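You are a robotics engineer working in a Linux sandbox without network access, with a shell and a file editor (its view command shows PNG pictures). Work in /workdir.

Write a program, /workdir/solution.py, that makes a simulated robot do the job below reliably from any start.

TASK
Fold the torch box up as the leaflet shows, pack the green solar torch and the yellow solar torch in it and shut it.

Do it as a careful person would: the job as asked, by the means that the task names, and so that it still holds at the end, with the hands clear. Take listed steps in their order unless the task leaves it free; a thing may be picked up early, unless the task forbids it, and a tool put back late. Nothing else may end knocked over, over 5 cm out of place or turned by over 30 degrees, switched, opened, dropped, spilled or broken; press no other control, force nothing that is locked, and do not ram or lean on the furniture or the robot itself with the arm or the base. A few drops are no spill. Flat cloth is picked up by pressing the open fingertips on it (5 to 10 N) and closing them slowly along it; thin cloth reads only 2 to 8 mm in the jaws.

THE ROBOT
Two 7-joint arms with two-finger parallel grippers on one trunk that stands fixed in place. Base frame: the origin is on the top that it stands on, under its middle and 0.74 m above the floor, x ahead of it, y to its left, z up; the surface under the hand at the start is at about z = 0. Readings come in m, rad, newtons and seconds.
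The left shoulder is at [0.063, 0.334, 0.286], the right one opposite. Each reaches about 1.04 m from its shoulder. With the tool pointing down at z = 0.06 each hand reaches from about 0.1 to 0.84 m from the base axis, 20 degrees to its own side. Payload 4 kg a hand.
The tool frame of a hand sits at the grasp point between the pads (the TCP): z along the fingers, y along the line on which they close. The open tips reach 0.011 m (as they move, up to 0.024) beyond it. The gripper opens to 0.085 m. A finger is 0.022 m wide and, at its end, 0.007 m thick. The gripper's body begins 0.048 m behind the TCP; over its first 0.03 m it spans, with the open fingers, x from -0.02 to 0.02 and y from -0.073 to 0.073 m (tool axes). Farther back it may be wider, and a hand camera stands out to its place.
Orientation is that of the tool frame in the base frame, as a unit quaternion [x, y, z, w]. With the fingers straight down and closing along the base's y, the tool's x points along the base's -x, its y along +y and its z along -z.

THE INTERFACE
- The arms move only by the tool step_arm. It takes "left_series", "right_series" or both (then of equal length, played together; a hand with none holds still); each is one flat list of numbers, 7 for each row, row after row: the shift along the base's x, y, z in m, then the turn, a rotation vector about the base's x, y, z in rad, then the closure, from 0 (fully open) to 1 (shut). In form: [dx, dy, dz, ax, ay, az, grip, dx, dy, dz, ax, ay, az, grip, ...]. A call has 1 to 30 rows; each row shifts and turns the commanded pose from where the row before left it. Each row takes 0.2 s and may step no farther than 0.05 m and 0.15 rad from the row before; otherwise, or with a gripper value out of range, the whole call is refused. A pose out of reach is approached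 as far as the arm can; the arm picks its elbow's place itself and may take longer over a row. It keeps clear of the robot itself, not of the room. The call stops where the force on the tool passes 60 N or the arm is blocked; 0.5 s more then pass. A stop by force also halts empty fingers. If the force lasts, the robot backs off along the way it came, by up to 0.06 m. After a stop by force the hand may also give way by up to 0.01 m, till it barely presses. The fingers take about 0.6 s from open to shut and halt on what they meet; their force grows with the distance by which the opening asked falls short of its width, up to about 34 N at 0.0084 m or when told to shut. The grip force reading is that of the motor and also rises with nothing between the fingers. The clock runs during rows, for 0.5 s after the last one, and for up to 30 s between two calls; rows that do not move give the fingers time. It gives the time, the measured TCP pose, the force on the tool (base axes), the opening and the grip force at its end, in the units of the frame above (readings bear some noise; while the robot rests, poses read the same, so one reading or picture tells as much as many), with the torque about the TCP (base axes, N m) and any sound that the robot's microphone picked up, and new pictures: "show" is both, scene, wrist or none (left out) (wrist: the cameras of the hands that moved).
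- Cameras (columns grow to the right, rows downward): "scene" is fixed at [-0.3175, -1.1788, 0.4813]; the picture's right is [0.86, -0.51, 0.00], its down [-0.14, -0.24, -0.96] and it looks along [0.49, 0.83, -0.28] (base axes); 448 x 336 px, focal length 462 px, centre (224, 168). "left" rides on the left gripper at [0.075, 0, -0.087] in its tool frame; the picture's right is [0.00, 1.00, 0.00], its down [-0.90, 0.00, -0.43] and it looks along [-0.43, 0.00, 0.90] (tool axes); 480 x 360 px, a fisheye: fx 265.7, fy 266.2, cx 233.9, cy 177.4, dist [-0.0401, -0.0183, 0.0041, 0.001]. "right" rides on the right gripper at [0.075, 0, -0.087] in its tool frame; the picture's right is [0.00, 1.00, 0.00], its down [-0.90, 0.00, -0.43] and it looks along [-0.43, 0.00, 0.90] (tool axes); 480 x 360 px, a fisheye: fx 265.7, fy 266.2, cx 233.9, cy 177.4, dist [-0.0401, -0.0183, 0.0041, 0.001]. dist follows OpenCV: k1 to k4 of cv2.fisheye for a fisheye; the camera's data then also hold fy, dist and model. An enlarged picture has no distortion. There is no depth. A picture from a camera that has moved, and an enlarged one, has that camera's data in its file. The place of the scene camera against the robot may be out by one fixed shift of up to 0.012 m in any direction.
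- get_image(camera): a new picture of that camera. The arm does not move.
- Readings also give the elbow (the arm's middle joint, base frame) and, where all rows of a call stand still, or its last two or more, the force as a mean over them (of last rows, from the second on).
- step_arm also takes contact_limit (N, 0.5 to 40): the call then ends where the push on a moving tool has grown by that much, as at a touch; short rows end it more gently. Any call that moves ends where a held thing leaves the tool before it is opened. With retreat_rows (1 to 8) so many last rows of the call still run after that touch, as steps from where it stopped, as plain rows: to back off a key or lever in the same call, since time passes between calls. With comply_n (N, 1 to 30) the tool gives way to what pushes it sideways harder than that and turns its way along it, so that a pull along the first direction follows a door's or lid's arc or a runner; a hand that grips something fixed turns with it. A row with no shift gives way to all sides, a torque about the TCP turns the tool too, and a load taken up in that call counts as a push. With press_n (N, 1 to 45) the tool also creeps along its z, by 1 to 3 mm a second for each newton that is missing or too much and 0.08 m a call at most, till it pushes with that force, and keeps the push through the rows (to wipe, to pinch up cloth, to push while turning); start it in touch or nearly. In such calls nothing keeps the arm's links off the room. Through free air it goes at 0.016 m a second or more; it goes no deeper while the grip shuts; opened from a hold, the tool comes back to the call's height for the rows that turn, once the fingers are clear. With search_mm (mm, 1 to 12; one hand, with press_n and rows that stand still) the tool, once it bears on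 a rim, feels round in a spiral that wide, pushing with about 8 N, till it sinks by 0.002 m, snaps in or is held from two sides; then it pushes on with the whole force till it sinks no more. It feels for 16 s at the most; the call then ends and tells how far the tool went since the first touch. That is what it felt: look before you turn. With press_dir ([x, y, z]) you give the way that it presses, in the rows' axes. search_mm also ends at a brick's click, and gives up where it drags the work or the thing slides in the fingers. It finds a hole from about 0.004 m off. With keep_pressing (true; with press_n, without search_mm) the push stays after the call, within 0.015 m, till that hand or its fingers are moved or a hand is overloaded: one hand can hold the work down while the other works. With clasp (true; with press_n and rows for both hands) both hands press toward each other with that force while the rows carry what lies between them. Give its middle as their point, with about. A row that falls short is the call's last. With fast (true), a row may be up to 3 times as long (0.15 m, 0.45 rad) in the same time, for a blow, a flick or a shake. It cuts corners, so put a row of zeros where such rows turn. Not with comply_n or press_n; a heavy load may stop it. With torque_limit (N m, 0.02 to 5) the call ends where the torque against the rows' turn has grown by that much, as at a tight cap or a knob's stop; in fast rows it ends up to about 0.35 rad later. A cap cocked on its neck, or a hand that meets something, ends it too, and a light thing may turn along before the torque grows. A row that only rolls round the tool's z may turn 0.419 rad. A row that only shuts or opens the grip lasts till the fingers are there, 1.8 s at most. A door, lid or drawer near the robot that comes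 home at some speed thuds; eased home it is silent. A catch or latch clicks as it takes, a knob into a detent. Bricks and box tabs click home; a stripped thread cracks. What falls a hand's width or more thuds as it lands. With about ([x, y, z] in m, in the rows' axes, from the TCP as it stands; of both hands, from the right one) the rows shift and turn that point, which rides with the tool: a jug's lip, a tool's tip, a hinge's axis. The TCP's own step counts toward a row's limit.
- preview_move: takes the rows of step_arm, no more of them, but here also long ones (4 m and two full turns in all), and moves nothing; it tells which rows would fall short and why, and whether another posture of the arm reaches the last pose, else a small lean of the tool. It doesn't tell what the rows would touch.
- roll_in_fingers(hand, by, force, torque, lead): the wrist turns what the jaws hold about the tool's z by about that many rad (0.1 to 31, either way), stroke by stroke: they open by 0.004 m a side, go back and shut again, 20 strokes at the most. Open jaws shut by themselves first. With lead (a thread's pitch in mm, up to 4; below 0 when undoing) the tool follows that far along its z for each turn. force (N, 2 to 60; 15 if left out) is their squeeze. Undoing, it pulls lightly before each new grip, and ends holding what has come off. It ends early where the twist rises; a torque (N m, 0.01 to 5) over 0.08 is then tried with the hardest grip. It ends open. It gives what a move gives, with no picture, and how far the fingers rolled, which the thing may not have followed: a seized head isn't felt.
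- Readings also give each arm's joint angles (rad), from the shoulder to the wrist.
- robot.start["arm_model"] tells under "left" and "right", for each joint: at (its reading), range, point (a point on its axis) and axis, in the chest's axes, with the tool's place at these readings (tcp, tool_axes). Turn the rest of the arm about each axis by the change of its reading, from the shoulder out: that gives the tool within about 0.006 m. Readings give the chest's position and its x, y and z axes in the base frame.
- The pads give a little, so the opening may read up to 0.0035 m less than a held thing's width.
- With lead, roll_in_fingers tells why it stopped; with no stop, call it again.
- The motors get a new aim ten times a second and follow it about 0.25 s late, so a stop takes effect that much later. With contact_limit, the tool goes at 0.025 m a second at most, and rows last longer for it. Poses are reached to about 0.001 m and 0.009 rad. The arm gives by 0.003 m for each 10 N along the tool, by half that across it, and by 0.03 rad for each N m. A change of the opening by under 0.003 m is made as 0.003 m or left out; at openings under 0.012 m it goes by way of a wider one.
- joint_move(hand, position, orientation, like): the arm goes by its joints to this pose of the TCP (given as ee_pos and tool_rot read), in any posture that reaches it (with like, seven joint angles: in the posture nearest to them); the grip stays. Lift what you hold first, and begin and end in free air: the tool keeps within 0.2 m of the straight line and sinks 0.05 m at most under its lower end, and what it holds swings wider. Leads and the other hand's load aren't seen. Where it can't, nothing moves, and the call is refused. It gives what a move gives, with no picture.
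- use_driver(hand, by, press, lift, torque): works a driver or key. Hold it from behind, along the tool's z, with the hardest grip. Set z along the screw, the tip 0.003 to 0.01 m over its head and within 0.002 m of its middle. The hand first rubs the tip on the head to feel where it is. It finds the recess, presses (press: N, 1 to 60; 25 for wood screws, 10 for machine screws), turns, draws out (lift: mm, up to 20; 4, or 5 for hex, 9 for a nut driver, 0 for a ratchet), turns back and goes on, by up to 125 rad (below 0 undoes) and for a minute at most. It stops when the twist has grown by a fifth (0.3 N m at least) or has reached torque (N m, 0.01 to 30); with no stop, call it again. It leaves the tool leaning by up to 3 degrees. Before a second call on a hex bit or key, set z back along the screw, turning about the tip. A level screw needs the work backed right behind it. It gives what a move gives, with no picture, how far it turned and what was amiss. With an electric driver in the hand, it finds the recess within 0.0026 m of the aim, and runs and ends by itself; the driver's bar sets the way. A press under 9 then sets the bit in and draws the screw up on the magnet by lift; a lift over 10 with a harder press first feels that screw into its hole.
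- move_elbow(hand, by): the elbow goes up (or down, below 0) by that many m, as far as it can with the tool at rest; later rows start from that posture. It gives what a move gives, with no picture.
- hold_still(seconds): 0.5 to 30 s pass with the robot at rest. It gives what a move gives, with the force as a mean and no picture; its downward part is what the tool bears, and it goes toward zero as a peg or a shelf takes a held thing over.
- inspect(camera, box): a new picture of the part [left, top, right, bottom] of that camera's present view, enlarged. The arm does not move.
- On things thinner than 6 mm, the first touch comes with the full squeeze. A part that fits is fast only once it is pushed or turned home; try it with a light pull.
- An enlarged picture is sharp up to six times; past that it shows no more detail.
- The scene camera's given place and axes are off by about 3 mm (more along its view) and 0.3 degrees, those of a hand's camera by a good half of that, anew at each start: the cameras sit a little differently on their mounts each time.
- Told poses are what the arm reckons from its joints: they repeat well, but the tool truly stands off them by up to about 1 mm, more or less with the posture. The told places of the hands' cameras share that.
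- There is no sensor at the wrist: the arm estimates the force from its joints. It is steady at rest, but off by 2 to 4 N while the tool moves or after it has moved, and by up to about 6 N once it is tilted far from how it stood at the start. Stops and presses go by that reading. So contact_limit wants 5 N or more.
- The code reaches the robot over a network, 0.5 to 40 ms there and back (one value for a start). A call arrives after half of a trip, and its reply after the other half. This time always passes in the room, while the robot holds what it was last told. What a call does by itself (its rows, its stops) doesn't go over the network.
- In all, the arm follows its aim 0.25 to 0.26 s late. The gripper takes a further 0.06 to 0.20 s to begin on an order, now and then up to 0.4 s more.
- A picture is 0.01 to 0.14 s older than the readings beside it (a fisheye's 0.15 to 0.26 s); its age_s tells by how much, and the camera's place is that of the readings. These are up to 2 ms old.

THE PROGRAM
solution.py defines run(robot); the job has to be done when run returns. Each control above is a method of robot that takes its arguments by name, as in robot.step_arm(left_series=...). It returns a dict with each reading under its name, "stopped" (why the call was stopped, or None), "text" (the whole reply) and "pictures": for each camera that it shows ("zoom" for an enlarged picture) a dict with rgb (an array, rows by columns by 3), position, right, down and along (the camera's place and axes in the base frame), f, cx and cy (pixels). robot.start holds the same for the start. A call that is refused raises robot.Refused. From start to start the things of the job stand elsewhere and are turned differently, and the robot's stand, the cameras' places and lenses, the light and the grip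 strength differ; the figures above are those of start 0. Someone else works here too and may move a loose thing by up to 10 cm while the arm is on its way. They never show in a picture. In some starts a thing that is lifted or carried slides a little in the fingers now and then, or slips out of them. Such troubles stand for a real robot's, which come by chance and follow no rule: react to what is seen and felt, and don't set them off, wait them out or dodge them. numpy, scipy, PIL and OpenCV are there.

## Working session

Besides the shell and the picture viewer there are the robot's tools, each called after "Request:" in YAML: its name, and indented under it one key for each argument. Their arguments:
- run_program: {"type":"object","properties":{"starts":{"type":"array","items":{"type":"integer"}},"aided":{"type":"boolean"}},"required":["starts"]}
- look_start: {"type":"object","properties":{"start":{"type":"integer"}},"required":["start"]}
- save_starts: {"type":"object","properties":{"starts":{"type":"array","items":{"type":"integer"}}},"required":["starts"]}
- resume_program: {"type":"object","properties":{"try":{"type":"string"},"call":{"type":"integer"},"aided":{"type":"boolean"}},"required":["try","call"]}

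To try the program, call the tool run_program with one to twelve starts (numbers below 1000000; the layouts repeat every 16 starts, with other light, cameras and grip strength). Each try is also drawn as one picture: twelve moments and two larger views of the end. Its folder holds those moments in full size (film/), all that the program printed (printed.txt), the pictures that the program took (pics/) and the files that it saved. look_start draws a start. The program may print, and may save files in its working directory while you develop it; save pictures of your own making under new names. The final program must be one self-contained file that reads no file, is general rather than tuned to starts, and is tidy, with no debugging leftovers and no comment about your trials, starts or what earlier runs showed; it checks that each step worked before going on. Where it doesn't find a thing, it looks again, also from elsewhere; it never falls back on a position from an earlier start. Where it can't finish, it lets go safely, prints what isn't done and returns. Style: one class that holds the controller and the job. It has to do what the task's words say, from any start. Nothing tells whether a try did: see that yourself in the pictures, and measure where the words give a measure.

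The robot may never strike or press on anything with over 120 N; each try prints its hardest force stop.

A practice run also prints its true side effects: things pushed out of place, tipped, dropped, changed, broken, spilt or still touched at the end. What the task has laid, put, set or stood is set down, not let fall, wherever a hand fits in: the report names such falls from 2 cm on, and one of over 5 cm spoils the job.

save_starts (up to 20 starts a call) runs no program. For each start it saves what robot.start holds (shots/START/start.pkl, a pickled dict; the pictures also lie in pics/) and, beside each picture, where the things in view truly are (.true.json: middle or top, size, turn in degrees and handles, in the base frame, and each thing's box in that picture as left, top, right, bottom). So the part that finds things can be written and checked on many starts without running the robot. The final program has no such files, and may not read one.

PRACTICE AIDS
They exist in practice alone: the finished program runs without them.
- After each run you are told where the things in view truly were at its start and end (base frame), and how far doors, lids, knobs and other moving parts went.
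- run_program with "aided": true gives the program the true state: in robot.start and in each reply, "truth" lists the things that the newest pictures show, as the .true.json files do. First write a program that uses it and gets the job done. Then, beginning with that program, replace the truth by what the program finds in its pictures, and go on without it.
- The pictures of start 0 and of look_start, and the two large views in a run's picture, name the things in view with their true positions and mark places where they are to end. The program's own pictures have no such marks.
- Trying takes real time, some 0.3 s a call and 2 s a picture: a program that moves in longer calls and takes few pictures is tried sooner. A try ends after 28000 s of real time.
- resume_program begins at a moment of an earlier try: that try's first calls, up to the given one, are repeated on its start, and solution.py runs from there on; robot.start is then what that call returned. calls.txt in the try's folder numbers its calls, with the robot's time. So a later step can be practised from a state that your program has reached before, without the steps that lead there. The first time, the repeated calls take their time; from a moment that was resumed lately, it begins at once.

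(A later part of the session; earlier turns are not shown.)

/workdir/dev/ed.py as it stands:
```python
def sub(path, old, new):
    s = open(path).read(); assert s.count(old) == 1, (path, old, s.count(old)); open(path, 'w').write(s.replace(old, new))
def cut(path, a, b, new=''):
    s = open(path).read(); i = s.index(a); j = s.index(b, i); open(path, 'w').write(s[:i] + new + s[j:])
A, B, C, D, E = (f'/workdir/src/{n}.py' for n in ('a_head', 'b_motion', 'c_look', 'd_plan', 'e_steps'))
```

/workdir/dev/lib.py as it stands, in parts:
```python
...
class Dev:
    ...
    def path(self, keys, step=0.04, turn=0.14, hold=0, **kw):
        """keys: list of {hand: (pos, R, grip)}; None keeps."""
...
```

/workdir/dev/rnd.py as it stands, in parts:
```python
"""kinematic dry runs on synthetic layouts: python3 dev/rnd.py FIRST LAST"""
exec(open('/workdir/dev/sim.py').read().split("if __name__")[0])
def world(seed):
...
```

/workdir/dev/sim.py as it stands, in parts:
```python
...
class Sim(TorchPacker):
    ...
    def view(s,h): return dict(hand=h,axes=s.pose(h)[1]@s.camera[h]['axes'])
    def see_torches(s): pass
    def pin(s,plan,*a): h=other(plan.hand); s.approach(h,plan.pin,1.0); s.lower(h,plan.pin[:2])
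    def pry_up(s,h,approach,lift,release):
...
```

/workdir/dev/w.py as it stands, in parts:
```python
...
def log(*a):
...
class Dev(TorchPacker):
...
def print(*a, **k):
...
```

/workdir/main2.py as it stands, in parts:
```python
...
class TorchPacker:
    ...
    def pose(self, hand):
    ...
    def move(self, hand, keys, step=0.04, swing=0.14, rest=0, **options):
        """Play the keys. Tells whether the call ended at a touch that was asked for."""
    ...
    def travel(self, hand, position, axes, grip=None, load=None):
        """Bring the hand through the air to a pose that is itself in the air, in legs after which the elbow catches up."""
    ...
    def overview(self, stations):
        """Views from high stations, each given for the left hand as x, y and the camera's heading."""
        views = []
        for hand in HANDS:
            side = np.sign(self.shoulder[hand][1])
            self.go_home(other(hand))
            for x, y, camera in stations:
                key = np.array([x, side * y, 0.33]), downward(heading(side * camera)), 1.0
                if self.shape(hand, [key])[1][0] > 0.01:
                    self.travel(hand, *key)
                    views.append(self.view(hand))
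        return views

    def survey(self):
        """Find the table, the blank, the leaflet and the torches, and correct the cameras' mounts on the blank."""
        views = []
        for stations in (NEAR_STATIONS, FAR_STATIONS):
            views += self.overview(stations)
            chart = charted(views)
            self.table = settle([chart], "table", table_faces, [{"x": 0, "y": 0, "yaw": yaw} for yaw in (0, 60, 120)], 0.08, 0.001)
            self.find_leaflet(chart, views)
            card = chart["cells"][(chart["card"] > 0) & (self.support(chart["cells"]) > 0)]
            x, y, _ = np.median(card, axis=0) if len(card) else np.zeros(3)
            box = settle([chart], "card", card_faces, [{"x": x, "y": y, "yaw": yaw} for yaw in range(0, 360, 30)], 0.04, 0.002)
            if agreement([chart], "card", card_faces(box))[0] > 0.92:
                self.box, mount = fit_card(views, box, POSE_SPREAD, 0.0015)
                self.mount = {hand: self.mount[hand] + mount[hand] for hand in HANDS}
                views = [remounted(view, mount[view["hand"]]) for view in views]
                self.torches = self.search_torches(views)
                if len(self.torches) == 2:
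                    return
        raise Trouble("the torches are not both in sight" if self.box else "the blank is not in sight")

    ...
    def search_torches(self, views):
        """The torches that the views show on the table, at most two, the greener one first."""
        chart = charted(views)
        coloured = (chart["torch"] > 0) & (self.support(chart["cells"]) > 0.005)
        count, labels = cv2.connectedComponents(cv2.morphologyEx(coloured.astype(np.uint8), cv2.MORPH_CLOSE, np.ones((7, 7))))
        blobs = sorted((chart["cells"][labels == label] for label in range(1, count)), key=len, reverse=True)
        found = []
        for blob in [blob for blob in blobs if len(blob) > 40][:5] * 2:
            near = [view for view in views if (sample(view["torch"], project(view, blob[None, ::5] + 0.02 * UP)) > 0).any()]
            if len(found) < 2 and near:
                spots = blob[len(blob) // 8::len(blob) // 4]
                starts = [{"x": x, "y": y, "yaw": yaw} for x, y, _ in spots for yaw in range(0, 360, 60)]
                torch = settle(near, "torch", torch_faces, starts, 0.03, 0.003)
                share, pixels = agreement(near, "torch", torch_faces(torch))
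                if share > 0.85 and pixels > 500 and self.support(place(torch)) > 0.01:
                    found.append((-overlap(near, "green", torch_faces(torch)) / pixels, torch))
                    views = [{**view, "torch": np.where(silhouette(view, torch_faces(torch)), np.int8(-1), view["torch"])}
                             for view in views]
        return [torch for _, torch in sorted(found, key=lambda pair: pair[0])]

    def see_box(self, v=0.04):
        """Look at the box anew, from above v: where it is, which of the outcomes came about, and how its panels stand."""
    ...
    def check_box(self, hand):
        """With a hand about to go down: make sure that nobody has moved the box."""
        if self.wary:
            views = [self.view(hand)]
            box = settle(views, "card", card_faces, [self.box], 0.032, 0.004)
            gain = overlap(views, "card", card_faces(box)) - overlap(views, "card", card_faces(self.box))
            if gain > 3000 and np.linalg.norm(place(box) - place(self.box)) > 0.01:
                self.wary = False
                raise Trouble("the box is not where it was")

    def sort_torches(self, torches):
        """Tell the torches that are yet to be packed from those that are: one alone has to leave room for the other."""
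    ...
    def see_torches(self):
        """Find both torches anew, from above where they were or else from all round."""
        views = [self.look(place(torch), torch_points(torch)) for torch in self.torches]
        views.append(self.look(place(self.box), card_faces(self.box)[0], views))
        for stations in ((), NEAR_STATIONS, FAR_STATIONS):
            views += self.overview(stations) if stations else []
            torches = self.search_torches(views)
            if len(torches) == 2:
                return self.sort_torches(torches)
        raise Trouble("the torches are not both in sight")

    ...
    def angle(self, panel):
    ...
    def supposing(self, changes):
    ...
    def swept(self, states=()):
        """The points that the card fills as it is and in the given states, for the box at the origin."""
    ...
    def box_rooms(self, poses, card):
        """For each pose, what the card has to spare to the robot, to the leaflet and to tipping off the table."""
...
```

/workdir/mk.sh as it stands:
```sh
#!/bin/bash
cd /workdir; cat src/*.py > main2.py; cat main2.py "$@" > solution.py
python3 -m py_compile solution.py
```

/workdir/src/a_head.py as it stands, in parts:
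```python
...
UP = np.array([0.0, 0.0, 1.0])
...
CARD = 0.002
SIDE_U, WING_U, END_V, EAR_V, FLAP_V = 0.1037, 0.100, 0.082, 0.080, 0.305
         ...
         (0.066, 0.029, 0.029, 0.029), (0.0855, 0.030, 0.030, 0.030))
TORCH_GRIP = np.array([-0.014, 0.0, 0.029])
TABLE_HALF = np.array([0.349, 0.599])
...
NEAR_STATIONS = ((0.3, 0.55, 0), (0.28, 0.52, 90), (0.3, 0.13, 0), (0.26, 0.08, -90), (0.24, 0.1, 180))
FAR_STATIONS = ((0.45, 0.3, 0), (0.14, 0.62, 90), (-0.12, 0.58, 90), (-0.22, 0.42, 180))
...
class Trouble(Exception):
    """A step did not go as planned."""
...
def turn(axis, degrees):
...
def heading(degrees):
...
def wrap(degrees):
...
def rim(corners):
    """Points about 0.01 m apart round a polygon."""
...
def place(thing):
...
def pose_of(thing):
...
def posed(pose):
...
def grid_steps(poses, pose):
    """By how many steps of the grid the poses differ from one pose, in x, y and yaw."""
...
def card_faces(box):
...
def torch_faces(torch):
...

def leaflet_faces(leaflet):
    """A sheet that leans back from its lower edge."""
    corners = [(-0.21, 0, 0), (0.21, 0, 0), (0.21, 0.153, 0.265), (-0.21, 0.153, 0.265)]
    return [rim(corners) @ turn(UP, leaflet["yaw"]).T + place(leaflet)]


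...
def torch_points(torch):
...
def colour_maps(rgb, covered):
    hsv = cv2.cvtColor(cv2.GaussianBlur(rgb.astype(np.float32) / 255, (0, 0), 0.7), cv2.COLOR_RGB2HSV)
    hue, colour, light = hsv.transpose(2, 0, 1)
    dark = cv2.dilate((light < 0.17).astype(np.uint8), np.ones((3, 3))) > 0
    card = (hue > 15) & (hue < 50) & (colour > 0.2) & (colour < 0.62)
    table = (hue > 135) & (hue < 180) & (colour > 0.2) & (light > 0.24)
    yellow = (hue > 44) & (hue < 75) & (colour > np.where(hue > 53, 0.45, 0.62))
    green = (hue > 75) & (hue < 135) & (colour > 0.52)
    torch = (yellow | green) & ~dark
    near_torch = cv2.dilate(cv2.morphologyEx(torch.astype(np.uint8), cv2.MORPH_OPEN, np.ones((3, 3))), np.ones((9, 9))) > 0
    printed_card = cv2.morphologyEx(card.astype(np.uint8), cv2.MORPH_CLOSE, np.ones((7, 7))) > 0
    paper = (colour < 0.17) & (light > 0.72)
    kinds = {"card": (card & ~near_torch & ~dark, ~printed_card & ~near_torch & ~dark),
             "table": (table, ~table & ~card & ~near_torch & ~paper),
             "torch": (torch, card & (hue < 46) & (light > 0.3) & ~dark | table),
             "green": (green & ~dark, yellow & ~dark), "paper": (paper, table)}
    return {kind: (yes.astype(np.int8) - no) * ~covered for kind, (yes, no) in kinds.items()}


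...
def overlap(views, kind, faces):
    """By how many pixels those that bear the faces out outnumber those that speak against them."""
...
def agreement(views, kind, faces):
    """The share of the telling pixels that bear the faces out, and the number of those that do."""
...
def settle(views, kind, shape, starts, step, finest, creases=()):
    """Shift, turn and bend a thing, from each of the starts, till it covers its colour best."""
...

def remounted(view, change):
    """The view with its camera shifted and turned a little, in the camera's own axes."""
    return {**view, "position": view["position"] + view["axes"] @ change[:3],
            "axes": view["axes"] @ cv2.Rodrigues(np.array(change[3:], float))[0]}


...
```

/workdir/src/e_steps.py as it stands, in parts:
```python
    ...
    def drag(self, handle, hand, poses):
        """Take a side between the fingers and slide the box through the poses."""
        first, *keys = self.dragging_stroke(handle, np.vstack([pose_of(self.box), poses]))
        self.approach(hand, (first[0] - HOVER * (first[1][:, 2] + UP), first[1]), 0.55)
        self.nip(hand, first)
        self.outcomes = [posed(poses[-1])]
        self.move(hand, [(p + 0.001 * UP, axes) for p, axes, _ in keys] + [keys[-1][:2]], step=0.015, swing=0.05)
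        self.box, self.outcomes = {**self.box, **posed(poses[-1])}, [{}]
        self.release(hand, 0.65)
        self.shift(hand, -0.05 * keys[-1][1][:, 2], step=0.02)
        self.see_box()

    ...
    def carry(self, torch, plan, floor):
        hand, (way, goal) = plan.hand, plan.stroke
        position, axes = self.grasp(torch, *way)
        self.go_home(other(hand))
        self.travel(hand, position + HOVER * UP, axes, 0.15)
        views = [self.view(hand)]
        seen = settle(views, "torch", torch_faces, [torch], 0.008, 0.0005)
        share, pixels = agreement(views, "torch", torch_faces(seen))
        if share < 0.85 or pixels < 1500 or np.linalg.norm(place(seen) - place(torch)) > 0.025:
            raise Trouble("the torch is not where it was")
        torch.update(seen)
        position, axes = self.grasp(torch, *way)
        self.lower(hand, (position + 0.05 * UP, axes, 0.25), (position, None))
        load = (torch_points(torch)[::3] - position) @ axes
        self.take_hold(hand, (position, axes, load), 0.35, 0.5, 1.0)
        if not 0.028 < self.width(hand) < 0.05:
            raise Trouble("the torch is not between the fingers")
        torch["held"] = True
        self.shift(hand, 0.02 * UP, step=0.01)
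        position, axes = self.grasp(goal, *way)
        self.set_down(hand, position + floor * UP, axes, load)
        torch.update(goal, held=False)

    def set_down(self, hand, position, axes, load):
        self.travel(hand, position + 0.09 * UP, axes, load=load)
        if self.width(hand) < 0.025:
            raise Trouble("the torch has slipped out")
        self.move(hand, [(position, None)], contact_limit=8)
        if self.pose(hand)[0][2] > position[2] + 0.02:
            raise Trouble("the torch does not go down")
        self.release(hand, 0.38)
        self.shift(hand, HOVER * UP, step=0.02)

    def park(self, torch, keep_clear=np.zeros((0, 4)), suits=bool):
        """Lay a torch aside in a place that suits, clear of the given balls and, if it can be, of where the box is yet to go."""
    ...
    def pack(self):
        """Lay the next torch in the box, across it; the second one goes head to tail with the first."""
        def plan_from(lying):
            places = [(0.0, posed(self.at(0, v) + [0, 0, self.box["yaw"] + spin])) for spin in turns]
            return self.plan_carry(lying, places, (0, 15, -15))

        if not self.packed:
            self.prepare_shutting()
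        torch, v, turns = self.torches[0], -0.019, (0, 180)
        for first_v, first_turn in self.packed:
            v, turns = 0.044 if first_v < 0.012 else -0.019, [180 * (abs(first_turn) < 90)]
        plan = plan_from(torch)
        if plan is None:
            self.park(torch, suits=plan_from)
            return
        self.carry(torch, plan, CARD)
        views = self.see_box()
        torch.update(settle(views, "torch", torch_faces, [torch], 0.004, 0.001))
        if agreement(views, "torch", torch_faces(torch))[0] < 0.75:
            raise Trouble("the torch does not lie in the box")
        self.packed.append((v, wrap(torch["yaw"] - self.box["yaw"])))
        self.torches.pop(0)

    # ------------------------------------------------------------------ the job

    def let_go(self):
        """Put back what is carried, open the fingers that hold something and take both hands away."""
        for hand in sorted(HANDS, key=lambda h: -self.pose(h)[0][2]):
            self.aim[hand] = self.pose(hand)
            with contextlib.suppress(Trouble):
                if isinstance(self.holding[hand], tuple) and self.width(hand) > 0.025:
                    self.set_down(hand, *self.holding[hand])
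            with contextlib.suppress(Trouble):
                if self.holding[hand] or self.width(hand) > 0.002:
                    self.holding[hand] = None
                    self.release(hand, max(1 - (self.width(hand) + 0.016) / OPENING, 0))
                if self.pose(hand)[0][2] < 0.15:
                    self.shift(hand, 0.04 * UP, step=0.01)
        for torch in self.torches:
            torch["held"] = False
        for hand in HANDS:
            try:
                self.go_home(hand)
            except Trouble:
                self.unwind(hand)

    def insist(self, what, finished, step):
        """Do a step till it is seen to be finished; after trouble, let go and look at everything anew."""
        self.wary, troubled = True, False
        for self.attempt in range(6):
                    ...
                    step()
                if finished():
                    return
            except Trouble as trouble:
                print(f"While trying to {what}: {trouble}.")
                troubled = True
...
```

```bash
cd /workdir && PYTHONPATH=dev python3 - <<'E'
from ed import *
sub(A,'''TORCH_GRIP =''','''SOLAR_CELL = ((-0.058, 0.012, 0.0355), (0.0275, 0.012, 0.042), (0.0275, -0.012, 0.042), (-0.058, -0.012, 0.0355))
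TORCH_GRIP =''')
sub(A,'''def leaflet_faces(''','''def cell_faces(torch):
    return [rim(SOLAR_CELL) @ turn(UP, torch["yaw"]).T + place(torch)]


def leaflet_faces(''')
sub(A,'''             "green": (green & ~dark, yellow & ~dark), "paper": (paper, table)}''','''             "cell": ((light < 0.25) & ~torch, torch | table | card & ~dark),
             "green": (green & ~dark, yellow & ~dark), "paper": (paper, table)}''')
sub(A,'''def remounted(view, change):''','''def fit_torch(views, torch):
    """Settle a torch by its colour and then, more finely, by its solar cell if that is in sight."""
    torch = settle(views, "torch", torch_faces, [torch], 0.008, 0.001)
    finer = settle(views, "cell", cell_faces, [torch], 0.008, 0.0005)
    share, pixels = agreement(views, "cell", cell_faces(finer))
    return finer if share > 0.85 and pixels > 400 and np.linalg.norm(place(finer) - place(torch)) < 0.016 else torch


def has_moved(view, box):
    """Whether a view shows the box clearly elsewhere."""
    seen = settle([view], "card", card_faces, [box], 0.032, 0.004)
    gain = overlap([view], "card", card_faces(seen)) - overlap([view], "card", card_faces(box))
    return gain > 3000 and np.linalg.norm(place(seen) - place(box)) > 0.01


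def remounted(view, change):''')
sub(C,'''        views = []
        for stations in (NEAR_STATIONS, FAR_STATIONS):
            views += self.overview(stations)
            chart''','''        for stations in (NEAR_STATIONS, NEAR_STATIONS + FAR_STATIONS, FAR_STATIONS + NEAR_STATIONS):
            views = self.overview(stations)
            chart''')
sub(C,'''card_faces(box))[0] > 0.92:
                self.box, mount''','''card_faces(box))[0] > 0.92 and not any(has_moved(view, box) for view in views):
                self.box, mount''')
cut(C,'''        if self.wary:''','''    def see_torches''','''        if self.wary and has_moved(self.view(hand), self.box):
            self.wary = False
            raise Trouble("the box is not where it was")

    def stowed(self, torch):
        """Whether a torch lies in the box, clear of where the wings and the flap go, and leaves room for another."""
        u, v, _ = ((torch_points(torch) - place(self.box)) @ turn(UP, self.box["yaw"])).T
        return (self.angle("inner wall") == 90 and abs(u).max() < WING_U - CARD
                and any(low < v.min() and v.max() < high for low, high in ((-0.066, 0.02), (0.002, END_V + CARD))))

    def count_packed(self, torch):
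        self.torches.remove(torch)
        self.packed.append(((place(torch) - place(self.box)) @ self.along, wrap(torch["yaw"] - self.box["yaw"])))

''')
sub(C,'''        """Find both torches anew, from above where they were or else from all round."""''','''        """Find both torches anew, from above where they were or else from all round.

        No more of them count as packed than before, so one that has fallen into the box is yet to be laid there."""''')
sub(C,'''                return self.sort_torches(torches)
''','''                count, self.torches, self.packed = len(self.packed), torches, []
                for torch in list(filter(self.stowed, torches))[:count]:
                    self.count_packed(torch)
                return
''')
sub(C,'''                torch = settle(near, "torch", torch_faces, starts, 0.03, 0.003)
''','''                torch = fit_torch(near, settle(near, "torch", torch_faces, starts, 0.03, 0.005))
''')
sub(E,'''        seen = settle(views, "torch", torch_faces, [torch], 0.008, 0.0005)
''','''        seen = fit_torch(views, torch)
''')
cut(E,'''        plan = plan_from(torch)
''','''    # ------------------------------------------------------------------ the job''','''        plan = plan_from(torch)
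        if plan:
            self.carry(torch, plan, CARD)
            views = self.see_box()
            torch.update(fit_torch(views, torch))
            if agreement(views, "torch", torch_faces(torch))[0] < 0.75:
                raise Trouble("the torch does not lie where it was set down")
        if self.stowed(torch):
            self.count_packed(torch)
        elif not plan:
            self.park(torch, suits=plan_from)

''')
sub(E,'''        self.outcomes = [posed(poses[-1])]
        self.move(hand, [(p + 0.001''','''        self.outcomes = [posed(pose) for pose in poses[::-1]]
        self.move(hand, [(p + 0.001''')
sub(E,'''        self.set_down(hand, position + floor * UP, axes, load)
''','''        self.travel(hand, position + 0.09 * UP, axes, load=load)
        self.check_box(hand)
        self.set_down(hand, position + floor * UP, axes)
''')
sub(E,'''    def set_down(self, hand, position, axes, load):
        self.travel(hand, position + 0.09 * UP, axes, load=load)
''','''    def set_down(self, hand, position):
''')
sub(E,'self.set_down(hand, position + floor * UP, axes)','self.set_down(hand, position + floor * UP)')
sub(E,'''                    self.set_down(hand, *self.holding[hand])
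''','''                    position, axes, load = self.holding[hand]
                    self.travel(hand, position + 0.09 * UP, axes, load=load)
                    self.set_down(hand, position)
''')
sub(E,'''                if finished():
                    return
            except''','''                if finished():
                    return
                troubled = self.attempt > 1
            except''')
E
sed -n '/def carry/,/def park/p' src/e_steps.py; sed -n '/def let_go/,/def steps/p' src/e_steps.py; cat dev/sim.py | head -90
```

```text
    def carry(self, torch, plan, floor):
        hand, (way, goal) = plan.hand, plan.stroke
        position, axes = self.grasp(torch, *way)
        self.go_home(other(hand))
        self.travel(hand, position + HOVER * UP, axes, 0.15)
        views = [self.view(hand)]
        seen = fit_torch(views, torch)
        share, pixels = agreement(views, "torch", torch_faces(seen))
        if share < 0.85 or pixels < 1500 or np.linalg.norm(place(seen) - place(torch)) > 0.025:
            raise Trouble("the torch is not where it was")
        torch.update(seen)
        position, axes = self.grasp(torch, *way)
        self.lower(hand, (position + 0.05 * UP, axes, 0.25), (position, None))
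        load = (torch_points(torch)[::3] - position) @ axes
        self.take_hold(hand, (position, axes, load), 0.35, 0.5, 1.0)
        if not 0.028 < self.width(hand) < 0.05:
            raise Trouble("the torch is not between the fingers")
        torch["held"] = True
        self.shift(hand, 0.02 * UP, step=0.01)
        position, axes = self.grasp(goal, *way)
        self.travel(hand, position + 0.09 * UP, axes, load=load)
        self.check_box(hand)
        self.set_down(hand, position + floor * UP)
        torch.update(goal, held=False)

    def set_down(self, hand, position):
        if self.width(hand) < 0.025:
            raise Trouble("the torch has slipped out")
        self.move(hand, [(position, None)], contact_limit=8)
        if self.pose(hand)[0][2] > position[2] + 0.02:
            raise Trouble("the torch does not go down")
        self.release(hand, 0.38)
        self.shift(hand, HOVER * UP, step=0.02)

    def park(self, torch, keep_clear=np.zeros((0, 4)), suits=bool):
    def let_go(self):
        """Put back what is carried, open the fingers that hold something and take both hands away."""
        for hand in sorted(HANDS, key=lambda h: -self.pose(h)[0][2]):
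            self.aim[hand] = self.pose(hand)
            with contextlib.suppress(Trouble):
                if isinstance(self.holding[hand], tuple) and self.width(hand) > 0.025:
                    position, axes, load = self.holding[hand]
                    self.travel(hand, position + 0.09 * UP, axes, load=load)
                    self.set_down(hand, position)
            with contextlib.suppress(Trouble):
                if self.holding[hand] or self.width(hand) > 0.002:
                    self.holding[hand] = None
                    self.release(hand, max(1 - (self.width(hand) + 0.016) / OPENING, 0))
                if self.pose(hand)[0][2] < 0.15:
                    self.shift(hand, 0.04 * UP, step=0.01)
        for torch in self.torches:
            torch["held"] = False
        for hand in HANDS:
            try:
                self.go_home(hand)
            except Trouble:
                self.unwind(hand)

    def insist(self, what, finished, step):
        """Do a step till it is seen to be finished; after trouble, let go and look at everything anew."""
        self.wary, troubled = True, False
        for self.attempt in range(6):
            try:
                if troubled:
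                    self.let_go()
                    self.see_box()
                    if self.torches:
                        self.see_torches()
                    troubled = False
                if not finished():
                    step()
                if finished():
                    return
                troubled = self.attempt > 1
            except Trouble as trouble:
                print(f"While trying to {what}: {trouble}.")
                troubled = True
        raise Trouble(f"the robot could not {what}")

    def steps(self):
"""kinematic dry run of the whole job: python3 dev/sim.py 0 1 2 ..."""
import pickle, sys, time
sys.path.insert(0,'/workdir')
import main2 as M
from main2 import *
np.set_printoptions(precision=3, suppress=True, linewidth=200)
M.settle=lambda views,kind,shape,starts,*a: dict(starts[0])
M.agreement=lambda *a:(1,1e5); M.overlap=M.strays=lambda *a:0; M.fit_card=lambda v,b,*a:(b,None)
W=pickle.load(open('/workdir/dev/worlds.pkl','rb'))
class Sim(TorchPacker):
    verbose=0
    def __init__(s,n,change=None):
        class R: start=pickle.load(open(f'/workdir/shots/{n}/start.pkl','rb'))
        super().__init__(R); s.reading=dict(s.reading); w=pickle.loads(pickle.dumps(W[n])); s.log=[]; s.t=0; s.low=1; s.n=n
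        for h in HANDS:
            p=R.start['pictures'][h]; pos,ax=s.pose(h)
            s.camera[h]=dict(position=(p['position']-pos)@ax,axes=ax.T@np.column_stack([p['right'],p['down'],p['along']]),centre=np.array([p['cx'],p['cy']]),focal=np.array([p['f'],p['fy']]),dist=list(p['dist']))
            s.put(h,*s.home(h)); s.aim[h]=s.pose(h); s.grip[h]=1.0
        s.box,s.torches=w['box'],w['torches']
        tab={0:(0.293,-0.15),3:(0.293,-0.05),14:(0.293,-0.05),7:(-0.04,-0.2),4:(0.013,0.145),1:(0.012,-0.2),5:(0.013,-0.15),2:(0.013,-0.2),6:(0.013,-0.15),8:(-0.14,0.094)}.get(n,(0.06,-0.2))
        s.table=dict(x=tab[0],y=tab[1],yaw=0)
        s.set_leaflet(w['leaflet'] or (dict(x=-0.176,y=0.094,yaw=90) if n==8 else dict(x=s.table['x']-0.1,y=s.table['y']-0.06,yaw=90)))
        if change: change(s)
    def set_leaflet(s,l):
        f=leaflet_faces(l); s.leaflet=cKDTree(covering(f,12)); s.footprint=specks(f[0][::2]*[1,1,0])
    def put(s,h,p,a,g):
        s.reading.update({h+'_ee_pos':p,h+'_tool_rot':Rotation.from_matrix(a).as_quat(),h+'_grip_width':max((1-g)*OPENING,0.04*isinstance(s.holding[h],tuple)),h+'_elbow':s.posture(h,p,a)[0],h+'_ft_force':[0,0,15],h+'_joint angles':[0]*7})
    def call(s,name,**a):
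        if name=='step_arm':
            for h in HANDS:
                for r in np.reshape(a.get(h+'_series',[]),(-1,7)):
                    assert np.linalg.norm(r[:3])<=0.05 and np.linalg.norm(r[3:6])<=0.15
                    p,ax=s.pose(h); k=(p+r[:3],Rotation.from_rotvec(r[3:6]).as_matrix()@ax,r[6]); s.put(h,*k); s.t+=0.2
                    f,sl=s.shape(h,[k]); s.low=min(s.low,sl[0],gap(f[0],s.standing(other(h))))
            s.t+=0.5
        return dict(stopped=None,text='')
    def view(s,h): return dict(hand=h,axes=s.pose(h)[1]@s.camera[h]['axes'])
    def see_torches(s): pass
    def pin(s,plan,*a): h=other(plan.hand); s.approach(h,plan.pin,1.0); s.lower(h,plan.pin[:2])
    def pry_up(s,h,approach,lift,release):
        s.travel(h,approach[0][0]+0.01*UP,*approach[0][1:]); s.move(h,approach+lift+release); return np.zeros(3)
    def push(s,k,h,p): super().push(k,h,p); s.log.append('PUSH'+h[0]+'(%.3f,%.3f,%.0f)'%(s.box['x'],s.box['y'],wrap(s.box['yaw'])))
    def drag(s,k,h,*a): super().drag(k,h,*a); s.log.append('DRAG'+h[0]+'(%.3f,%.3f,%.0f)'%(s.box['x'],s.box['y'],wrap(s.box['yaw'])))
    def carry(s,t,plan,fl): super().carry(t,plan,fl); s.log.append('%s%s(%.2f,%.2f)%d/%d:%.0f'%('PACK' if fl else 'PARK',plan.hand[0],t['x'],t['y'],*plan.stroke[0][1:],plan.room*1000))
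    def prepare(s,*a,**k):
        p=super().prepare(*a,**k); s.log.append('%s%.0f'%(p.hand[0].upper(),p.room*1000)); return p
    def go(s):
        t=time.time()
        try:
            for st in s.steps():
                t0=time.time(); s.low=1
                st[2]()
                if not st[1]() and ('side' in st[0] or 'pack' in st[0]): st[2]()
                if s.verbose: print(st[0],s.log,'%.0fs'%(time.time()-t0),flush=True); s.log=[]
                if s.low<0.003: s.log.append('LOW%.0f'%(s.low*1000))
                if time.time()-t0>15: s.log.append('[%.0fs]'%(time.time()-t0))
        except Trouble as e: s.log.append('TROUBLE %s: %s'%(st[0],e))
        print(s.n,' '.join(s.log),'| sim %.0f s cpu %.0f s'%(s.t,time.time()-t),flush=True)
if __name__=='__main__':
    Sim.verbose='v' in sys.argv
    for n in sys.argv[1:]:
        if n!='v': Sim(int(n)).go()
```

```bash
cd /workdir && PYTHONPATH=dev python3 - <<'E'
from ed import *
sub(A,'''    return gain > 3000 and np.linalg.norm(place(seen) - place(box)) > 0.01
''','''    return gain > 3000 and grid_steps(pose_of(seen)[None], pose_of(box)).max() > 0.35
''')
sub('/workdir/dev/sim.py','def pry_up(s,h,approach,lift,release):','def pry_up(s,h,approach,lift,release,bite):')
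sub('/workdir/dev/sim.py',"M.agreement=","M.fit_torch=lambda v,t:dict(t); M.has_moved=lambda *a:False; M.agreement=")
E
cat > dev/d.py <<'E'

# ---------------------------------------------------------------- faked disturbances
def _rng(self):
    if not hasattr(self, 'seed'): self.seed = int(abs(self.box['x']) * 1e7) % 9973
    return np.random.default_rng(self.seed + self.n)
def _offset(self, thing, most=0.1, least=0.015):
    r = _rng(self); d = r.uniform(least, most) * heading(r.uniform(0, 360)); a = r.uniform(-15, 15)
    return {'x': thing['x'] + d[0], 'y': thing['y'] + d[1], 'yaw': thing['yaw'] + a}, (d[:2].round(3), round(a))
_prepare = Dev.prepare
def prepare(self, *a, **k):
    if self.attempt == 0 and _rng(self).random() < P_BOX:
        for _ in range(5):
            self.seed += 1
            change, note = _offset(self, self.box)
            with self.supposing(change):
                ok = (self.box_rooms(pose_of(self.box)[None], self.swept()) > 0).all()
            if ok: self.box.update(change); log('  !! FAKE box belief', *note); break
    return _prepare(self, *a, **k)
Dev.prepare = prepare
_plan_carry = Dev.plan_carry
_pack = Dev.pack
def pack(self):
    self.faults = getattr(self, 'faults', None) or list(_rng(self).permutation(FAULTS)) + [None] * 50
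    self.fault = self.faults.pop(0) if self.attempt < 2 else None
    log('  !! FAKE', self.fault)
    if self.fault == 'torch': change, note = _offset(self, self.torches[0]); self.torches[0].update(change); log('    ', *note)
    if self.fault == 'box' and self.packed: change, note = _offset(self, self.box, 0.05); self.box.update(change); log('    ', *note)
    try: _pack(self)
    finally: self.fault = None
Dev.pack = pack
Dev.fault = None
_fit = fit_torch
_lower = Dev.lower
def lower(self, hand, *keys):
    if self.fault and self.fault.startswith('slide') and len(keys) == 2:
        by = float(self.fault[5:]) / 1000 * heading(self.torches[0]['yaw']); keys = [(k[0] + by, *k[1:]) for k in keys]
    return _lower(self, hand, *keys)
Dev.lower = lower
_move = Dev.move
def move(self, hand, keys, *a, **k):
    r = _move(self, hand, keys, *a, **k)
    if self.fault and self.fault.startswith('slip') and isinstance(self.holding[hand], tuple) and self.torches[0].get('held'):
        over = np.linalg.norm((self.pose(hand)[0] - place(self.box))[:2]) < 0.08
        if over == (self.fault == 'slipover') and self.pose(hand)[0][2] > 0.04:
            self.fault = None; held, self.holding[hand] = self.holding[hand], None
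            _move(self, hand, [(None, None, 0.3)], rest=2); _move(self, hand, [(None, None, 1.0)], rest=2); self.holding[hand] = held
            log('     slipped at', self.pose(hand)[0]); raise Trouble('the held thing left the tool (faked)')
    return r
Dev.move = move
P_BOX = 0.35
FAULTS = ['torch', 'box', 'slide14', 'slide-22', 'slip', 'slipover']
E
./mk.sh dev/w.py dev/d.py && export OMP_NUM_THREADS=1 OPENBLAS_NUM_THREADS=1 && python3 dev/sim.py 7 12
```

```text
7 L26 DRAGl(0.255,-0.060,-180) L21 R30 DRAGl(0.270,-0.030,-180) L30 L30 R30 L19 R30 R30 DRAGl(0.245,0.145,-180) L28 R16 L21 PACKr(0.24,0.16)0/0:30 PACKr(0.24,0.10)0/0:30 L21 | sim 715 s cpu 39 s
12 L30 L20 R29 DRAGl(0.285,-0.060,-180) L21 L30 R30 PARKr(0.24,-0.70)0/0:30 L23 R30 R30 DRAGl(0.245,0.145,-180) L28 R16 L21 PACKr(0.24,0.16)0/0:30 PACKr(0.24,0.10)0/0:30 L21 | sim 643 s cpu 45 s
```

Request:
run_program:
  starts: [175,176,177]
  aided: true

```text
start 175: the program ran to its end; ended at 1608 s after 730 calls; force stops 0; side effects: yellow solar torch was let fall 2 cm into its place; picture: runs/088_start175/film.png
truly, at the start (base frame, m): torch box middle [0.222, -0.085, 0.001], turned -167.0 degrees; green solar torch middle [0.154, -0.548, 0.024], turned 118.0 degrees; torch box inside top [0.222, -0.086, 0.002], turned -167.0 degrees; yellow solar torch middle [0.279, 0.181, 0.024], turned 65.0 degrees; torch box left side middle [0.355, -0.055, 0.001], turned to 0.0 degrees (shut 90.0, open 0.0); torch box left back ear middle [0.379, -0.161, 0.001], turned to 0.0 degrees (shut 90.0, open 0.0); torch box left front ear middle [0.33, 0.052, 0.001], turned to -0.0 degrees (shut 90.0, open 0.0); torch box left lid wing middle [0.395, -0.282, 0.001], turned to 0.0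 degrees (shut 90.0, open 0.0); mirror cone middle [0.037, -0.95, 0.009], turned 90.0 degrees; torch box back wall middle [0.247, -0.197, 0.001], turned to -0.0 degrees (shut 90.0, open 0.0); solar lid middle [0.167, -0.95, 0.005], turned 90.0 degrees; torch box front wall middle [0.196, 0.027, 0.001], turned to -0.0 degrees (shut 90.0, open 0.0); torch box lid middle [0.272, -0.306, 0.001], turned to 0.0 degrees (shut 90.0, open 0.0); lantern globe middle [0.037, -1.07, 0.03], turned 90.0 degrees; torch box wall top middle [0.188, 0.062, 0.001], turned to -0.0 degrees (shut 90.0, open 0.0); torch box inner wall middle [0.18, 0.096, 0.001], turned to -0.0 degrees (shut 90.0, open 0.0)
truly, at the end (base frame, m): solar lid middle [0.167, -0.95, 0.005], turned 90.0 degrees; torch box wall top middle [0.244, 0.23, 0.067], turned to 86.8 degrees (shut 90.0, open 0.0); torch box front wall middle [0.244, 0.232, 0.034], turned to 89.6 degrees (shut 90.0, open 0.0); torch box inner wall middle [0.244, 0.227, 0.035], turned to 92.5 degrees (shut 90.0, open 0.0)
truly, parts that move: torch box left side turns from 90 (shut) to 0 (open) degrees: 0 at the start, 0 to 156.7 on the way, 89.4 at the end; torch box left back ear turns from 90 (shut) to 0 (open) degrees: 0 at the start, -54.3 to 149.3 on the way, 89.5 at the end; torch box left front ear turns from 90 (shut) to 0 (open) degrees: -0 at the start, -54.4 to 150.4 on the way, 89.6 at the end; torch box left lid wing turns from 90 (shut) to 0 (open) degrees: 0 at the start, 0 to 157.4 on the way, 90.1 at the end; torch box back wall turns from 90 (shut) to 0 (open) degrees: -0 at the start, -0.5 to 90.4 on the way, 88.4 at the end; torch box front wall turns from 90 (shut) to 0 (open) degrees: -0 at the start, -0 to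 90.4 on the way, 89.6 at the end; torch box lid turns from 90 (shut) to 0 (open) degrees: 0 at the start, -1.5 to 92.2 on the way, 92.2 at the end; torch box wall top turns from 90 (shut) to 0 (open) degrees: -0 at the start, -1.1 to 100.4 on the way, 86.8 at the end
While trying to fold the left front ear in: the box is not where it was.
While trying to pack the first torch: the torch is not where it was.
While trying to shut the lid: the box is not where it was.
The box is folded, packed and shut.

start 176: the program ran to its end; ended at 2341 s after 1077 calls; force stops 0; side effects: none; picture: runs/088_start176/film.png
truly, at the start (base frame, m): torch box middle [0.174, -0.157, 0.001], turned 10.0 degrees; green solar torch middle [0.265, 0.233, 0.024], turned -113.0 degrees; torch box inside top [0.174, -0.156, 0.002], turned 10.0 degrees; yellow solar torch middle [0.262, -0.457, 0.024], turned -72.0 degrees; box leaflet middle [0.492, -0.079, 0.133], turned -86.0 degrees; torch box right back ear middle [0.288, -0.025, 0.001], turned to 0.0 degrees (shut 90.0, open 0.0); torch box right side middle [0.309, -0.132, 0.001], turned to -0.0 degrees (shut 90.0, open 0.0); torch box right lid wing middle [0.256, 0.093, 0.001], turned to 0.0 degrees (shut 90.0, open 0.0); torch box right front ear middle [0.328, -0.24, 0.001], turned to -0.0 degrees (shut 90.0, open 0.0); torch box back wall middle [0.153, -0.044, 0.001], turned to -0.0 degrees (shut 90.0, open 0.0); torch box lid middle [0.133, 0.066, 0.001], turned to 0.0 degrees (shut 90.0, open 0.0); torch box front wall middle [0.195, -0.27, 0.001], turned to -0.0 degrees (shut 90.0, open 0.0); torch box wall top middle [0.201, -0.305, 0.001], turned to -0.0 degrees (shut 90.0, open 0.0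); torch box lid flap middle [0.114, 0.171, 0.001], turned to -0.0 degrees (shut 90.0, open 0.0); torch box inner wall middle [0.208, -0.34, 0.001], turned to -0.0 degrees (shut 90.0, open 0.0); torch box left back ear middle [0.02, -0.074, 0.001], turned to 0.0 degrees (shut 90.0, open 0.0)
truly, at the end (base frame, m): torch box middle [0.247, -0.156, 0.001], turned -1.0 degrees; green solar torch middle [0.247, -0.175, 0.026], turned 89.0 degrees; torch box inside top [0.247, -0.155, 0.002], turned -1.0 degrees; yellow solar torch middle [0.247, -0.112, 0.026], turned -91.0 degrees; lantern globe middle [0.313, 0.72, 0.03], turned -90.0 degrees; lantern foot middle [0.263, 0.86, 0.02], turned -90.0 degrees; torch box wall top middle [0.245, -0.236, 0.067], turned to 87.1 degrees (shut 90.0, open 0.0); torch box front wall middle [0.245, -0.239, 0.034], turned to 89.6 degrees (shut 90.0, open 0.0); torch box inner wall middle [0.245, -0.233, 0.035], turned to 92.3 degrees (shut 90.0, open 0.0); torch box lid flap middle [0.245, -0.23, 0.037], turned to 87.8 degrees (shut 90.0, open 0.0); torch box left front ear middle [0.171, -0.235, 0.034], turned to 89.6 degrees (shut 90.0, open 0.0)
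truly, parts that move: torch box right back ear turns from 90 (shut) to 0 (open) degrees: 0 at the start, -51.6 to 149.4 on the way, 89.5 at the end; torch box right side turns from 90 (shut) to 0 (open) degrees: -0 at the start, -0 to 156 on the way, 90.2 at the end; torch box right lid wing turns from 90 (shut) to 0 (open) degrees: 0 at the start, 0 to 158.3 on the way, 89.8 at the end; torch box right front ear turns from 90 (shut) to 0 (open) degrees: -0 at the start, -51.6 to 152.1 on the way, 89.6 at the end; torch box back wall turns from 90 (shut) to 0 (open) degrees: -0 at the start, -0.8 to 90.4 on the way, 88.2 at the end; torch box lid turns from 90 (shut) to 0 (open) degrees: 0 at the start, -1.4 to 92.2 on the way, 92.2 at the end; torch box front wall turns from 90 (shut) to 0 (open) degrees: -0 at the start, -0 to 90.4 on the way, 89.6 at the end; torch box wall top turns from 90 (shut) to 0 (open) degrees: -0 at the start, -0 to 101.3 on the way, 87.1 at the end
While trying to fold the right back ear in: the box is not where it was.
While trying to crease the left wing: the box is not where it was.
While trying to raise the back wall: the box is not where it was.
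While trying to pack the first torch: something is in the way of the left hand.
While trying to pack the first torch: something is in the way of the left hand.
While trying to pack the first torch: something is in the way of the left hand.
While trying to pack the first torch: something is in the way of the left hand.
While trying to pack the second torch: the torch is not where it was.
While trying to pack the second torch: the box is not where it was.
The box is folded, packed and shut.

start 177: the program ran to its end; ended at 1832 s after 864 calls; force stops 0; side effects: none; picture: runs/088_start177/film.png
truly, at the start (base frame, m): torch box middle [0.193, -0.121, 0.001], turned -166.0 degrees; green solar torch middle [0.118, -0.633, 0.024], turned 122.0 degrees; torch box inside top [0.194, -0.122, 0.002], turned -166.0 degrees; yellow solar torch middle [0.211, 0.136, 0.024], turned 68.0 degrees; torch box left side middle [0.326, -0.087, 0.001], turned to 0.0 degrees (shut 90.0, open 0.0); torch box left front ear middle [0.298, 0.019, 0.001], turned to -0.0 degrees (shut 90.0, open 0.0); torch box left back ear middle [0.352, -0.193, 0.001], turned to 0.0 degrees (shut 90.0, open 0.0); solar lid middle [0.117, -0.95, 0.005], turned 90.0 degrees; mirror cone middle [-0.013, -0.95, 0.009], turned 90.0 degrees; torch box front wall middle [0.164, -0.009, 0.001], turned to -0.0 degrees (shut 90.0, open 0.0); torch box wall top middle [0.156, 0.025, 0.001], turned to -0.0 degrees (shut 90.0, open 0.0); torch box back wall middle [0.222, -0.233, 0.001], turned to -0.0 degrees (shut 90.0, open 0.0); torch box inner wall middle [0.147, 0.059, 0.001], turned to -0.0 degrees (shut 90.0, open 0.0); lantern globe middle [-0.013, -1.07, 0.03],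 turned 90.0 degrees; torch box left lid wing middle [0.373, -0.313, 0.001], turned to 0.0 degrees (shut 90.0, open 0.0); torch box lid middle [0.25, -0.341, 0.001], turned to -0.0 degrees (shut 90.0, open 0.0)
truly, at the end (base frame, m): torch box wall top middle [0.245, 0.23, 0.067], turned to 83.2 degrees (shut 90.0, open 0.0); torch box front wall middle [0.245, 0.232, 0.034], turned to 89.6 degrees (shut 90.0, open 0.0); solar lid middle [0.117, -0.95, 0.005], turned 90.0 degrees; torch box inner wall middle [0.245, 0.227, 0.035], turned to 96.2 degrees (shut 90.0, open 0.0)
truly, parts that move: torch box left side turns from 90 (shut) to 0 (open) degrees: 0 at the start, 0 to 157.5 on the way, 89.3 at the end; torch box left front ear turns from 90 (shut) to 0 (open) degrees: -0 at the start, -57.4 to 149.7 on the way, 89.6 at the end; torch box left back ear turns from 90 (shut) to 0 (open) degrees: 0 at the start, -57.4 to 146.9 on the way, 89.6 at the end; torch box front wall turns from 90 (shut) to 0 (open) degrees: -0 at the start, -0 to 90.4 on the way, 89.6 at the end; torch box wall top turns from 90 (shut) to 0 (open) degrees: -0 at the start, -0.6 to 102.2 on the way, 83.2 at the end; torch box back wall turns from 90 (shut) to 0 (open) degrees: -0 at the start, -0.7 to 90.4 on the way, 89.9 at the end; torch box inner wall turns from 90 (shut) to 0 (open) degrees: -0 at the start, -1.6 to 106.7 on the way, 96.2 at the end; torch box left lid wing turns from 90 (shut) to 0 (open) degrees: 0 at the start, 0 to 157.2 on the way, 90 at the end
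While trying to fold the left front ear in: the box is not where it was.
While trying to roll the front wall into its slots: the box is not where it was.
While trying to crease the flap: the box is not where it was.
While trying to crease the right wing: the box is not where it was.
While trying to pack the second torch: the held thing left the tool (faked).
The box is folded, packed and shut.
```

```bash
cd /workdir && for s in 175 176 177; do echo == $s; grep -v "twist\|survey" runs/088_start$s/log.txt | awk '/FAKE|!!|tries [2-9]|slipped|grasp|torches|stop|thud|see[23]/{print}' | cut -c1-170; done
```

```text
== 175
  #96 grasp right w=42.4 [0.291 0.176 0.029] local err [ 0.7  1.1 -0. ]
  !! FAKE box belief [ 0.077 -0.041] 12
!! While trying to fold the left front ear in: the box is not where it was.
  #266 torches [array([   0.156,   -0.545, -151.6  ]), array([ 0.283, -0.6  , 43.8  ])] []
234-286 fold the left front ear in: l30 tries 2 t=608
313-406 roll the front wall into its slots: l24 tries 2 t=859
  !! FAKE torch
!! While trying to pack the first torch: the torch is not where it was.
  #598 torches [array([   0.156,   -0.546, -151.4  ]), array([ 0.283, -0.601, 43.8  ])] []
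  !! FAKE box
  #608 grasp right w=42.0 [ 0.166 -0.54   0.029] local err [-0.8 -0.1  0. ]
556-627 pack the first torch: l21 tries 2 t=1362
  !! FAKE slide-22
  #637 grasp right w=41.6 [ 0.272 -0.611  0.029] local err [1.4 0.8 0. ]
   [649] stop: stopped in row 3 (right hand): the force on the tool changed by as much as was asked; the commanded pose now l
  !! FAKE slip
  #663 grasp right w=49.6 [0.239 0.108 0.029] local err [  3.3   0.1 -31. ]
627-678 pack the second torch:  tries 2 t=1459
  !! FAKE box belief [ 0.067 -0.074] -7
!! While trying to shut the lid: the box is not where it was.
678-723 shut the lid: l20 tries 2 t=1591
!! The box is folded, packed and shut.
== 176
43-152 raise the right side: r27 tries 2 t=334
  !! FAKE box belief [-0.078  0.019] 0
  #164 grasp left w=42.0 [0.252 0.238 0.029] local err [ 0.3 -0.2  0. ]
  !! FAKE box belief [-0.022  0.029] -6
!! While trying to fold the right back ear in: the box is not where it was.
  #280 torches [array([ 0.54 ,  0.258, 90.4  ]), array([ 0.261, -0.458, 18.   ])] []
237-295 fold the right back ear in: l25 tries 2 t=652
   [437] stop: stopped in row 30 (right hand): the held thing left the tool; the commanded pose is now the measured one
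  !! FAKE box belief [-0.049  0.083] 3
!! While trying to crease the left wing: the box is not where it was.
  #557 torches [array([ 0.539,  0.258, 90.4  ]), array([ 0.26 , -0.457, 18.8  ])] []
514-615 crease the left wing: r24 tries 2 t=1346
  !! FAKE box belief [-0.025  0.089] 3
!! While trying to raise the back wall: the box is not where it was.
  #666 torches [array([ 0.54 ,  0.258, 90.8  ]), array([ 0.261, -0.457, 18.8  ])] []
615-702 raise the back wall: l19 tries 2 t=1542
  !! FAKE slide14
  #713 grasp left w=42.5 [0.54  0.246 0.029] local err [-0.2 -0.1  0. ]
  !! FAKE slipover
   [733] stop: stopped in row 3 (left hand): the force on the tool changed by as much as was asked; the commanded pose now li
!! While trying to pack the first torch: something is in the way of the left hand.
  #764 torches [array([ 0.232, -0.169, -0.8  ]), array([ 0.26 , -0.457, 18.   ])] []
  !! FAKE None
   [779] stop: stopped in row 3 (left hand): the force on the tool changed by as much as was asked; the commanded pose now li
!! While trying to pack the first torch: something is in the way of the left hand.
  #808 torches [array([ 0.232, -0.171, -1.4  ]), array([ 0.261, -0.458, 18.8  ])] []
  !! FAKE None
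   [822] stop: stopped in row 3 (left hand): the force on the tool changed by as much as was asked; the commanded pose now li
!! While trying to pack the first torch: something is in the way of the left hand.
  #854 torches [array([ 0.231, -0.172, -1.6  ]), array([ 0.26 , -0.457, 18.   ])] []
  !! FAKE None
   [870] stop: stopped in row 3 (left hand): the force on the tool changed by as much as was asked; the commanded pose now li
!! While trying to pack the first torch: something is in the way of the left hand.
  #901 torches [array([ 0.232, -0.174, -1.6  ]), array([ 0.26 , -0.457, 18.   ])] []
  !! FAKE None
  #907 grasp right w=44.4 [ 0.221 -0.173  0.033] local err [2.9 2.3 1.6]
  #935 grasp right w=42.5 [ 0.421 -0.476  0.029] local err [0.5 0.4 0. ]
702-949 pack the first torch: r25 tries 6 t=2064
  !! FAKE torch
!! While trying to pack the second torch: the torch is not where it was.
  #977 torches [array([ 0.261, -0.458, 18.8  ])] [(np.float64(-0.01854811658590798), np.float64(-178.96110673219852))]
  !! FAKE box
  #984 grasp right w=42.0 [ 0.249 -0.462  0.029] local err [0.6 0.5 0. ]
!! While trying to pack the second torch: the box is not where it was.
  #1021 torches [array([ 0.262, -0.46 , 18.   ])] [(np.float64(-0.01859985375383687), np.float64(-179.0535590780666))]
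  !! FAKE None
  #1028 grasp right w=42.0 [ 0.25  -0.462  0.029] local err [1.9 0.5 0. ]
949-1041 pack the second torch:  tries 3 t=2241
!! The box is folded, packed and shut.
== 177
  #51 grasp right w=42.4 [0.224 0.129 0.029] local err [-0.2  0.3 -0. ]
  !! FAKE box belief [0.042 0.076] 12
!! While trying to fold the left front ear in: the box is not where it was.
  #261 torches [array([   0.119,   -0.634, -147.8  ]), array([  0.28,  -0.66, -91.  ])] []
225-284 fold the left front ear in: l30 tries 2 t=583
  !! FAKE box belief [-0.007 -0.046] -9
!! While trying to roll the front wall into its slots: the box is not where it was.
  #343 torches [array([   0.119,   -0.634, -147.8  ]), array([  0.281,  -0.66 , -90.2  ])] []
310-421 roll the front wall into its slots: l25 tries 3 t=858
  !! FAKE box belief [-0.023 -0.001] 6
!! While trying to crease the flap: the box is not where it was.
  #454 torches [array([   0.118,   -0.634, -147.4  ]), array([  0.28,  -0.66, -88.  ])] []
421-490 crease the flap: r25 tries 2 t=994
  !! FAKE box belief [-0.026  0.009] 13
!! While trying to crease the right wing: the box is not where it was.
  #557 torches [array([   0.119,   -0.633, -147.   ]), array([  0.28,  -0.66, -89.2 ])] []
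520-608 crease the right wing: l29 tries 2 t=1232
  !! FAKE slide-22
  #655 grasp right w=41.6 [ 0.128 -0.627  0.029] local err [2.2 0.6 0. ]
   [665] stop: stopped in row 3 (right hand): the force on the tool changed by as much as was asked; the commanded pose now l
  !! FAKE box
  #677 grasp right w=46.0 [0.239 0.165 0.033] local err [  2.2  -1.8 -27.4]
  #712 grasp right w=42.4 [ 0.184 -0.598  0.029] local err [ 1.7 -0.   0. ]
643-731 pack the first torch: l21 tries 2 t=1534
  !! FAKE slide14
  #740 grasp right w=42.4 [ 0.278 -0.647  0.029] local err [ 0.6 -1.9  0. ]
  !! FAKE slipover
  #763 grasp right w=42.0 [0.273 0.103 0.029] local err [ 0.2  1.1 -2. ]
     slipped at [0.273 0.103 0.049]
!! While trying to pack the second torch: the held thing left the tool (faked).
   [769] stop: stopped in row 3 (right hand): the force on the tool changed by as much as was asked; the commanded pose now l
  #792 torches [array([  0.261,   0.102, 178.2  ])] [(np.float64(-0.02164841034306199), np.float64(-179.7220155307843))]
  !! FAKE None
  #807 grasp right w=42.0 [0.272 0.101 0.029] local err [ 0.9  0.7 -2. ]
731-819 pack the second torch:  tries 3 t=1710
!! The box is folded, packed and shut.
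```

```bash
cd /workdir && export OMP_NUM_THREADS=1 OPENBLAS_NUM_THREADS=1 && sed -n '/702/,$p' runs/088_start176/log.txt | sed -n 1,16p | cut -c1-330; python3 - <<'E'
import sys,glob; sys.path.insert(0,'/workdir/dev')
from off import *
run='088_start176'
gi=[int(l.split()[0]) for l in open(f'runs/{run}/calls.txt') if 'get_image' in l]
pics=sorted((p for p in glob.glob(f'/workdir/runs/{run}/pics/*.png') if '/000_' not in p), key=lambda s:int(s.split('/')[-1].split('_')[0]))
sel=[(c,p) for c,p in zip(gi,pics) if 715<c<735 or 900<c<910]; print(sel)
cv2.imwrite('/tmp/a.png',np.hstack([cv2.imread(p) for _,p in sel[:3]+sel[-1:]]))
E
```

```text
  #702 see1 (0.247,-0.147,-0.3) err(0.8,-1.6,-0.3) tilt 0 bw=32/34 lid=8/7 rw=89/90 ag 0.988 st 0.000 F17
615-702 raise the back wall: l19 tries 2 t=1542
  !! FAKE slide14
  #713 grasp left w=42.5 [0.54  0.246 0.029] local err [-0.2 -0.1  0. ]
  #728 see1 (0.247,-0.150,-0.4) err(0.8,-2.2,0.6) tilt 0 lbe=86/88 ag 0.974 st 0.034 F3
  !! FAKE slipover
   [733] stop: stopped in row 3 (left hand): the force on the tool changed by as much as was asked; the commanded pose now li
!! While trying to pack the first torch: something is in the way of the left hand.
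  #750 see1 (0.247,-0.150,-0.4) err(1.3,-2.0,-0.4) tilt 0 bw=27/None flap=53/56 ag 0.968 st 0.000 F4
  #764 torches [array([ 0.232, -0.169, -0.8  ]), array([ 0.26 , -0.457, 18.   ])] []
  !! FAKE None
   [779] stop: stopped in row 3 (left hand): the force on the tool changed by as much as was asked; the commanded pose now li
!! While trying to pack the first torch: something is in the way of the left hand.
  #792 see1 (0.247,-0.152,-0.8) err(1.0,-1.1,0.2) tilt 0 bw=25/None ag 0.968 st 0.000 F5
  #808 torches [array([ 0.232, -0.171, -1.4  ]), array([ 0.261, -0.458, 18.8  ])] []
  !! FAKE None
[(721, '/workdir/runs/088_start176/pics/782_left.png'), (728, '/workdir/runs/088_start176/pics/789_left.png'), (732, '/workdir/runs/088_start176/pics/793_left.png'), (901, '/workdir/runs/088_start176/pics/966_right.png'), (905, '/workdir/runs/088_start176/pics/970_right.png')]
```

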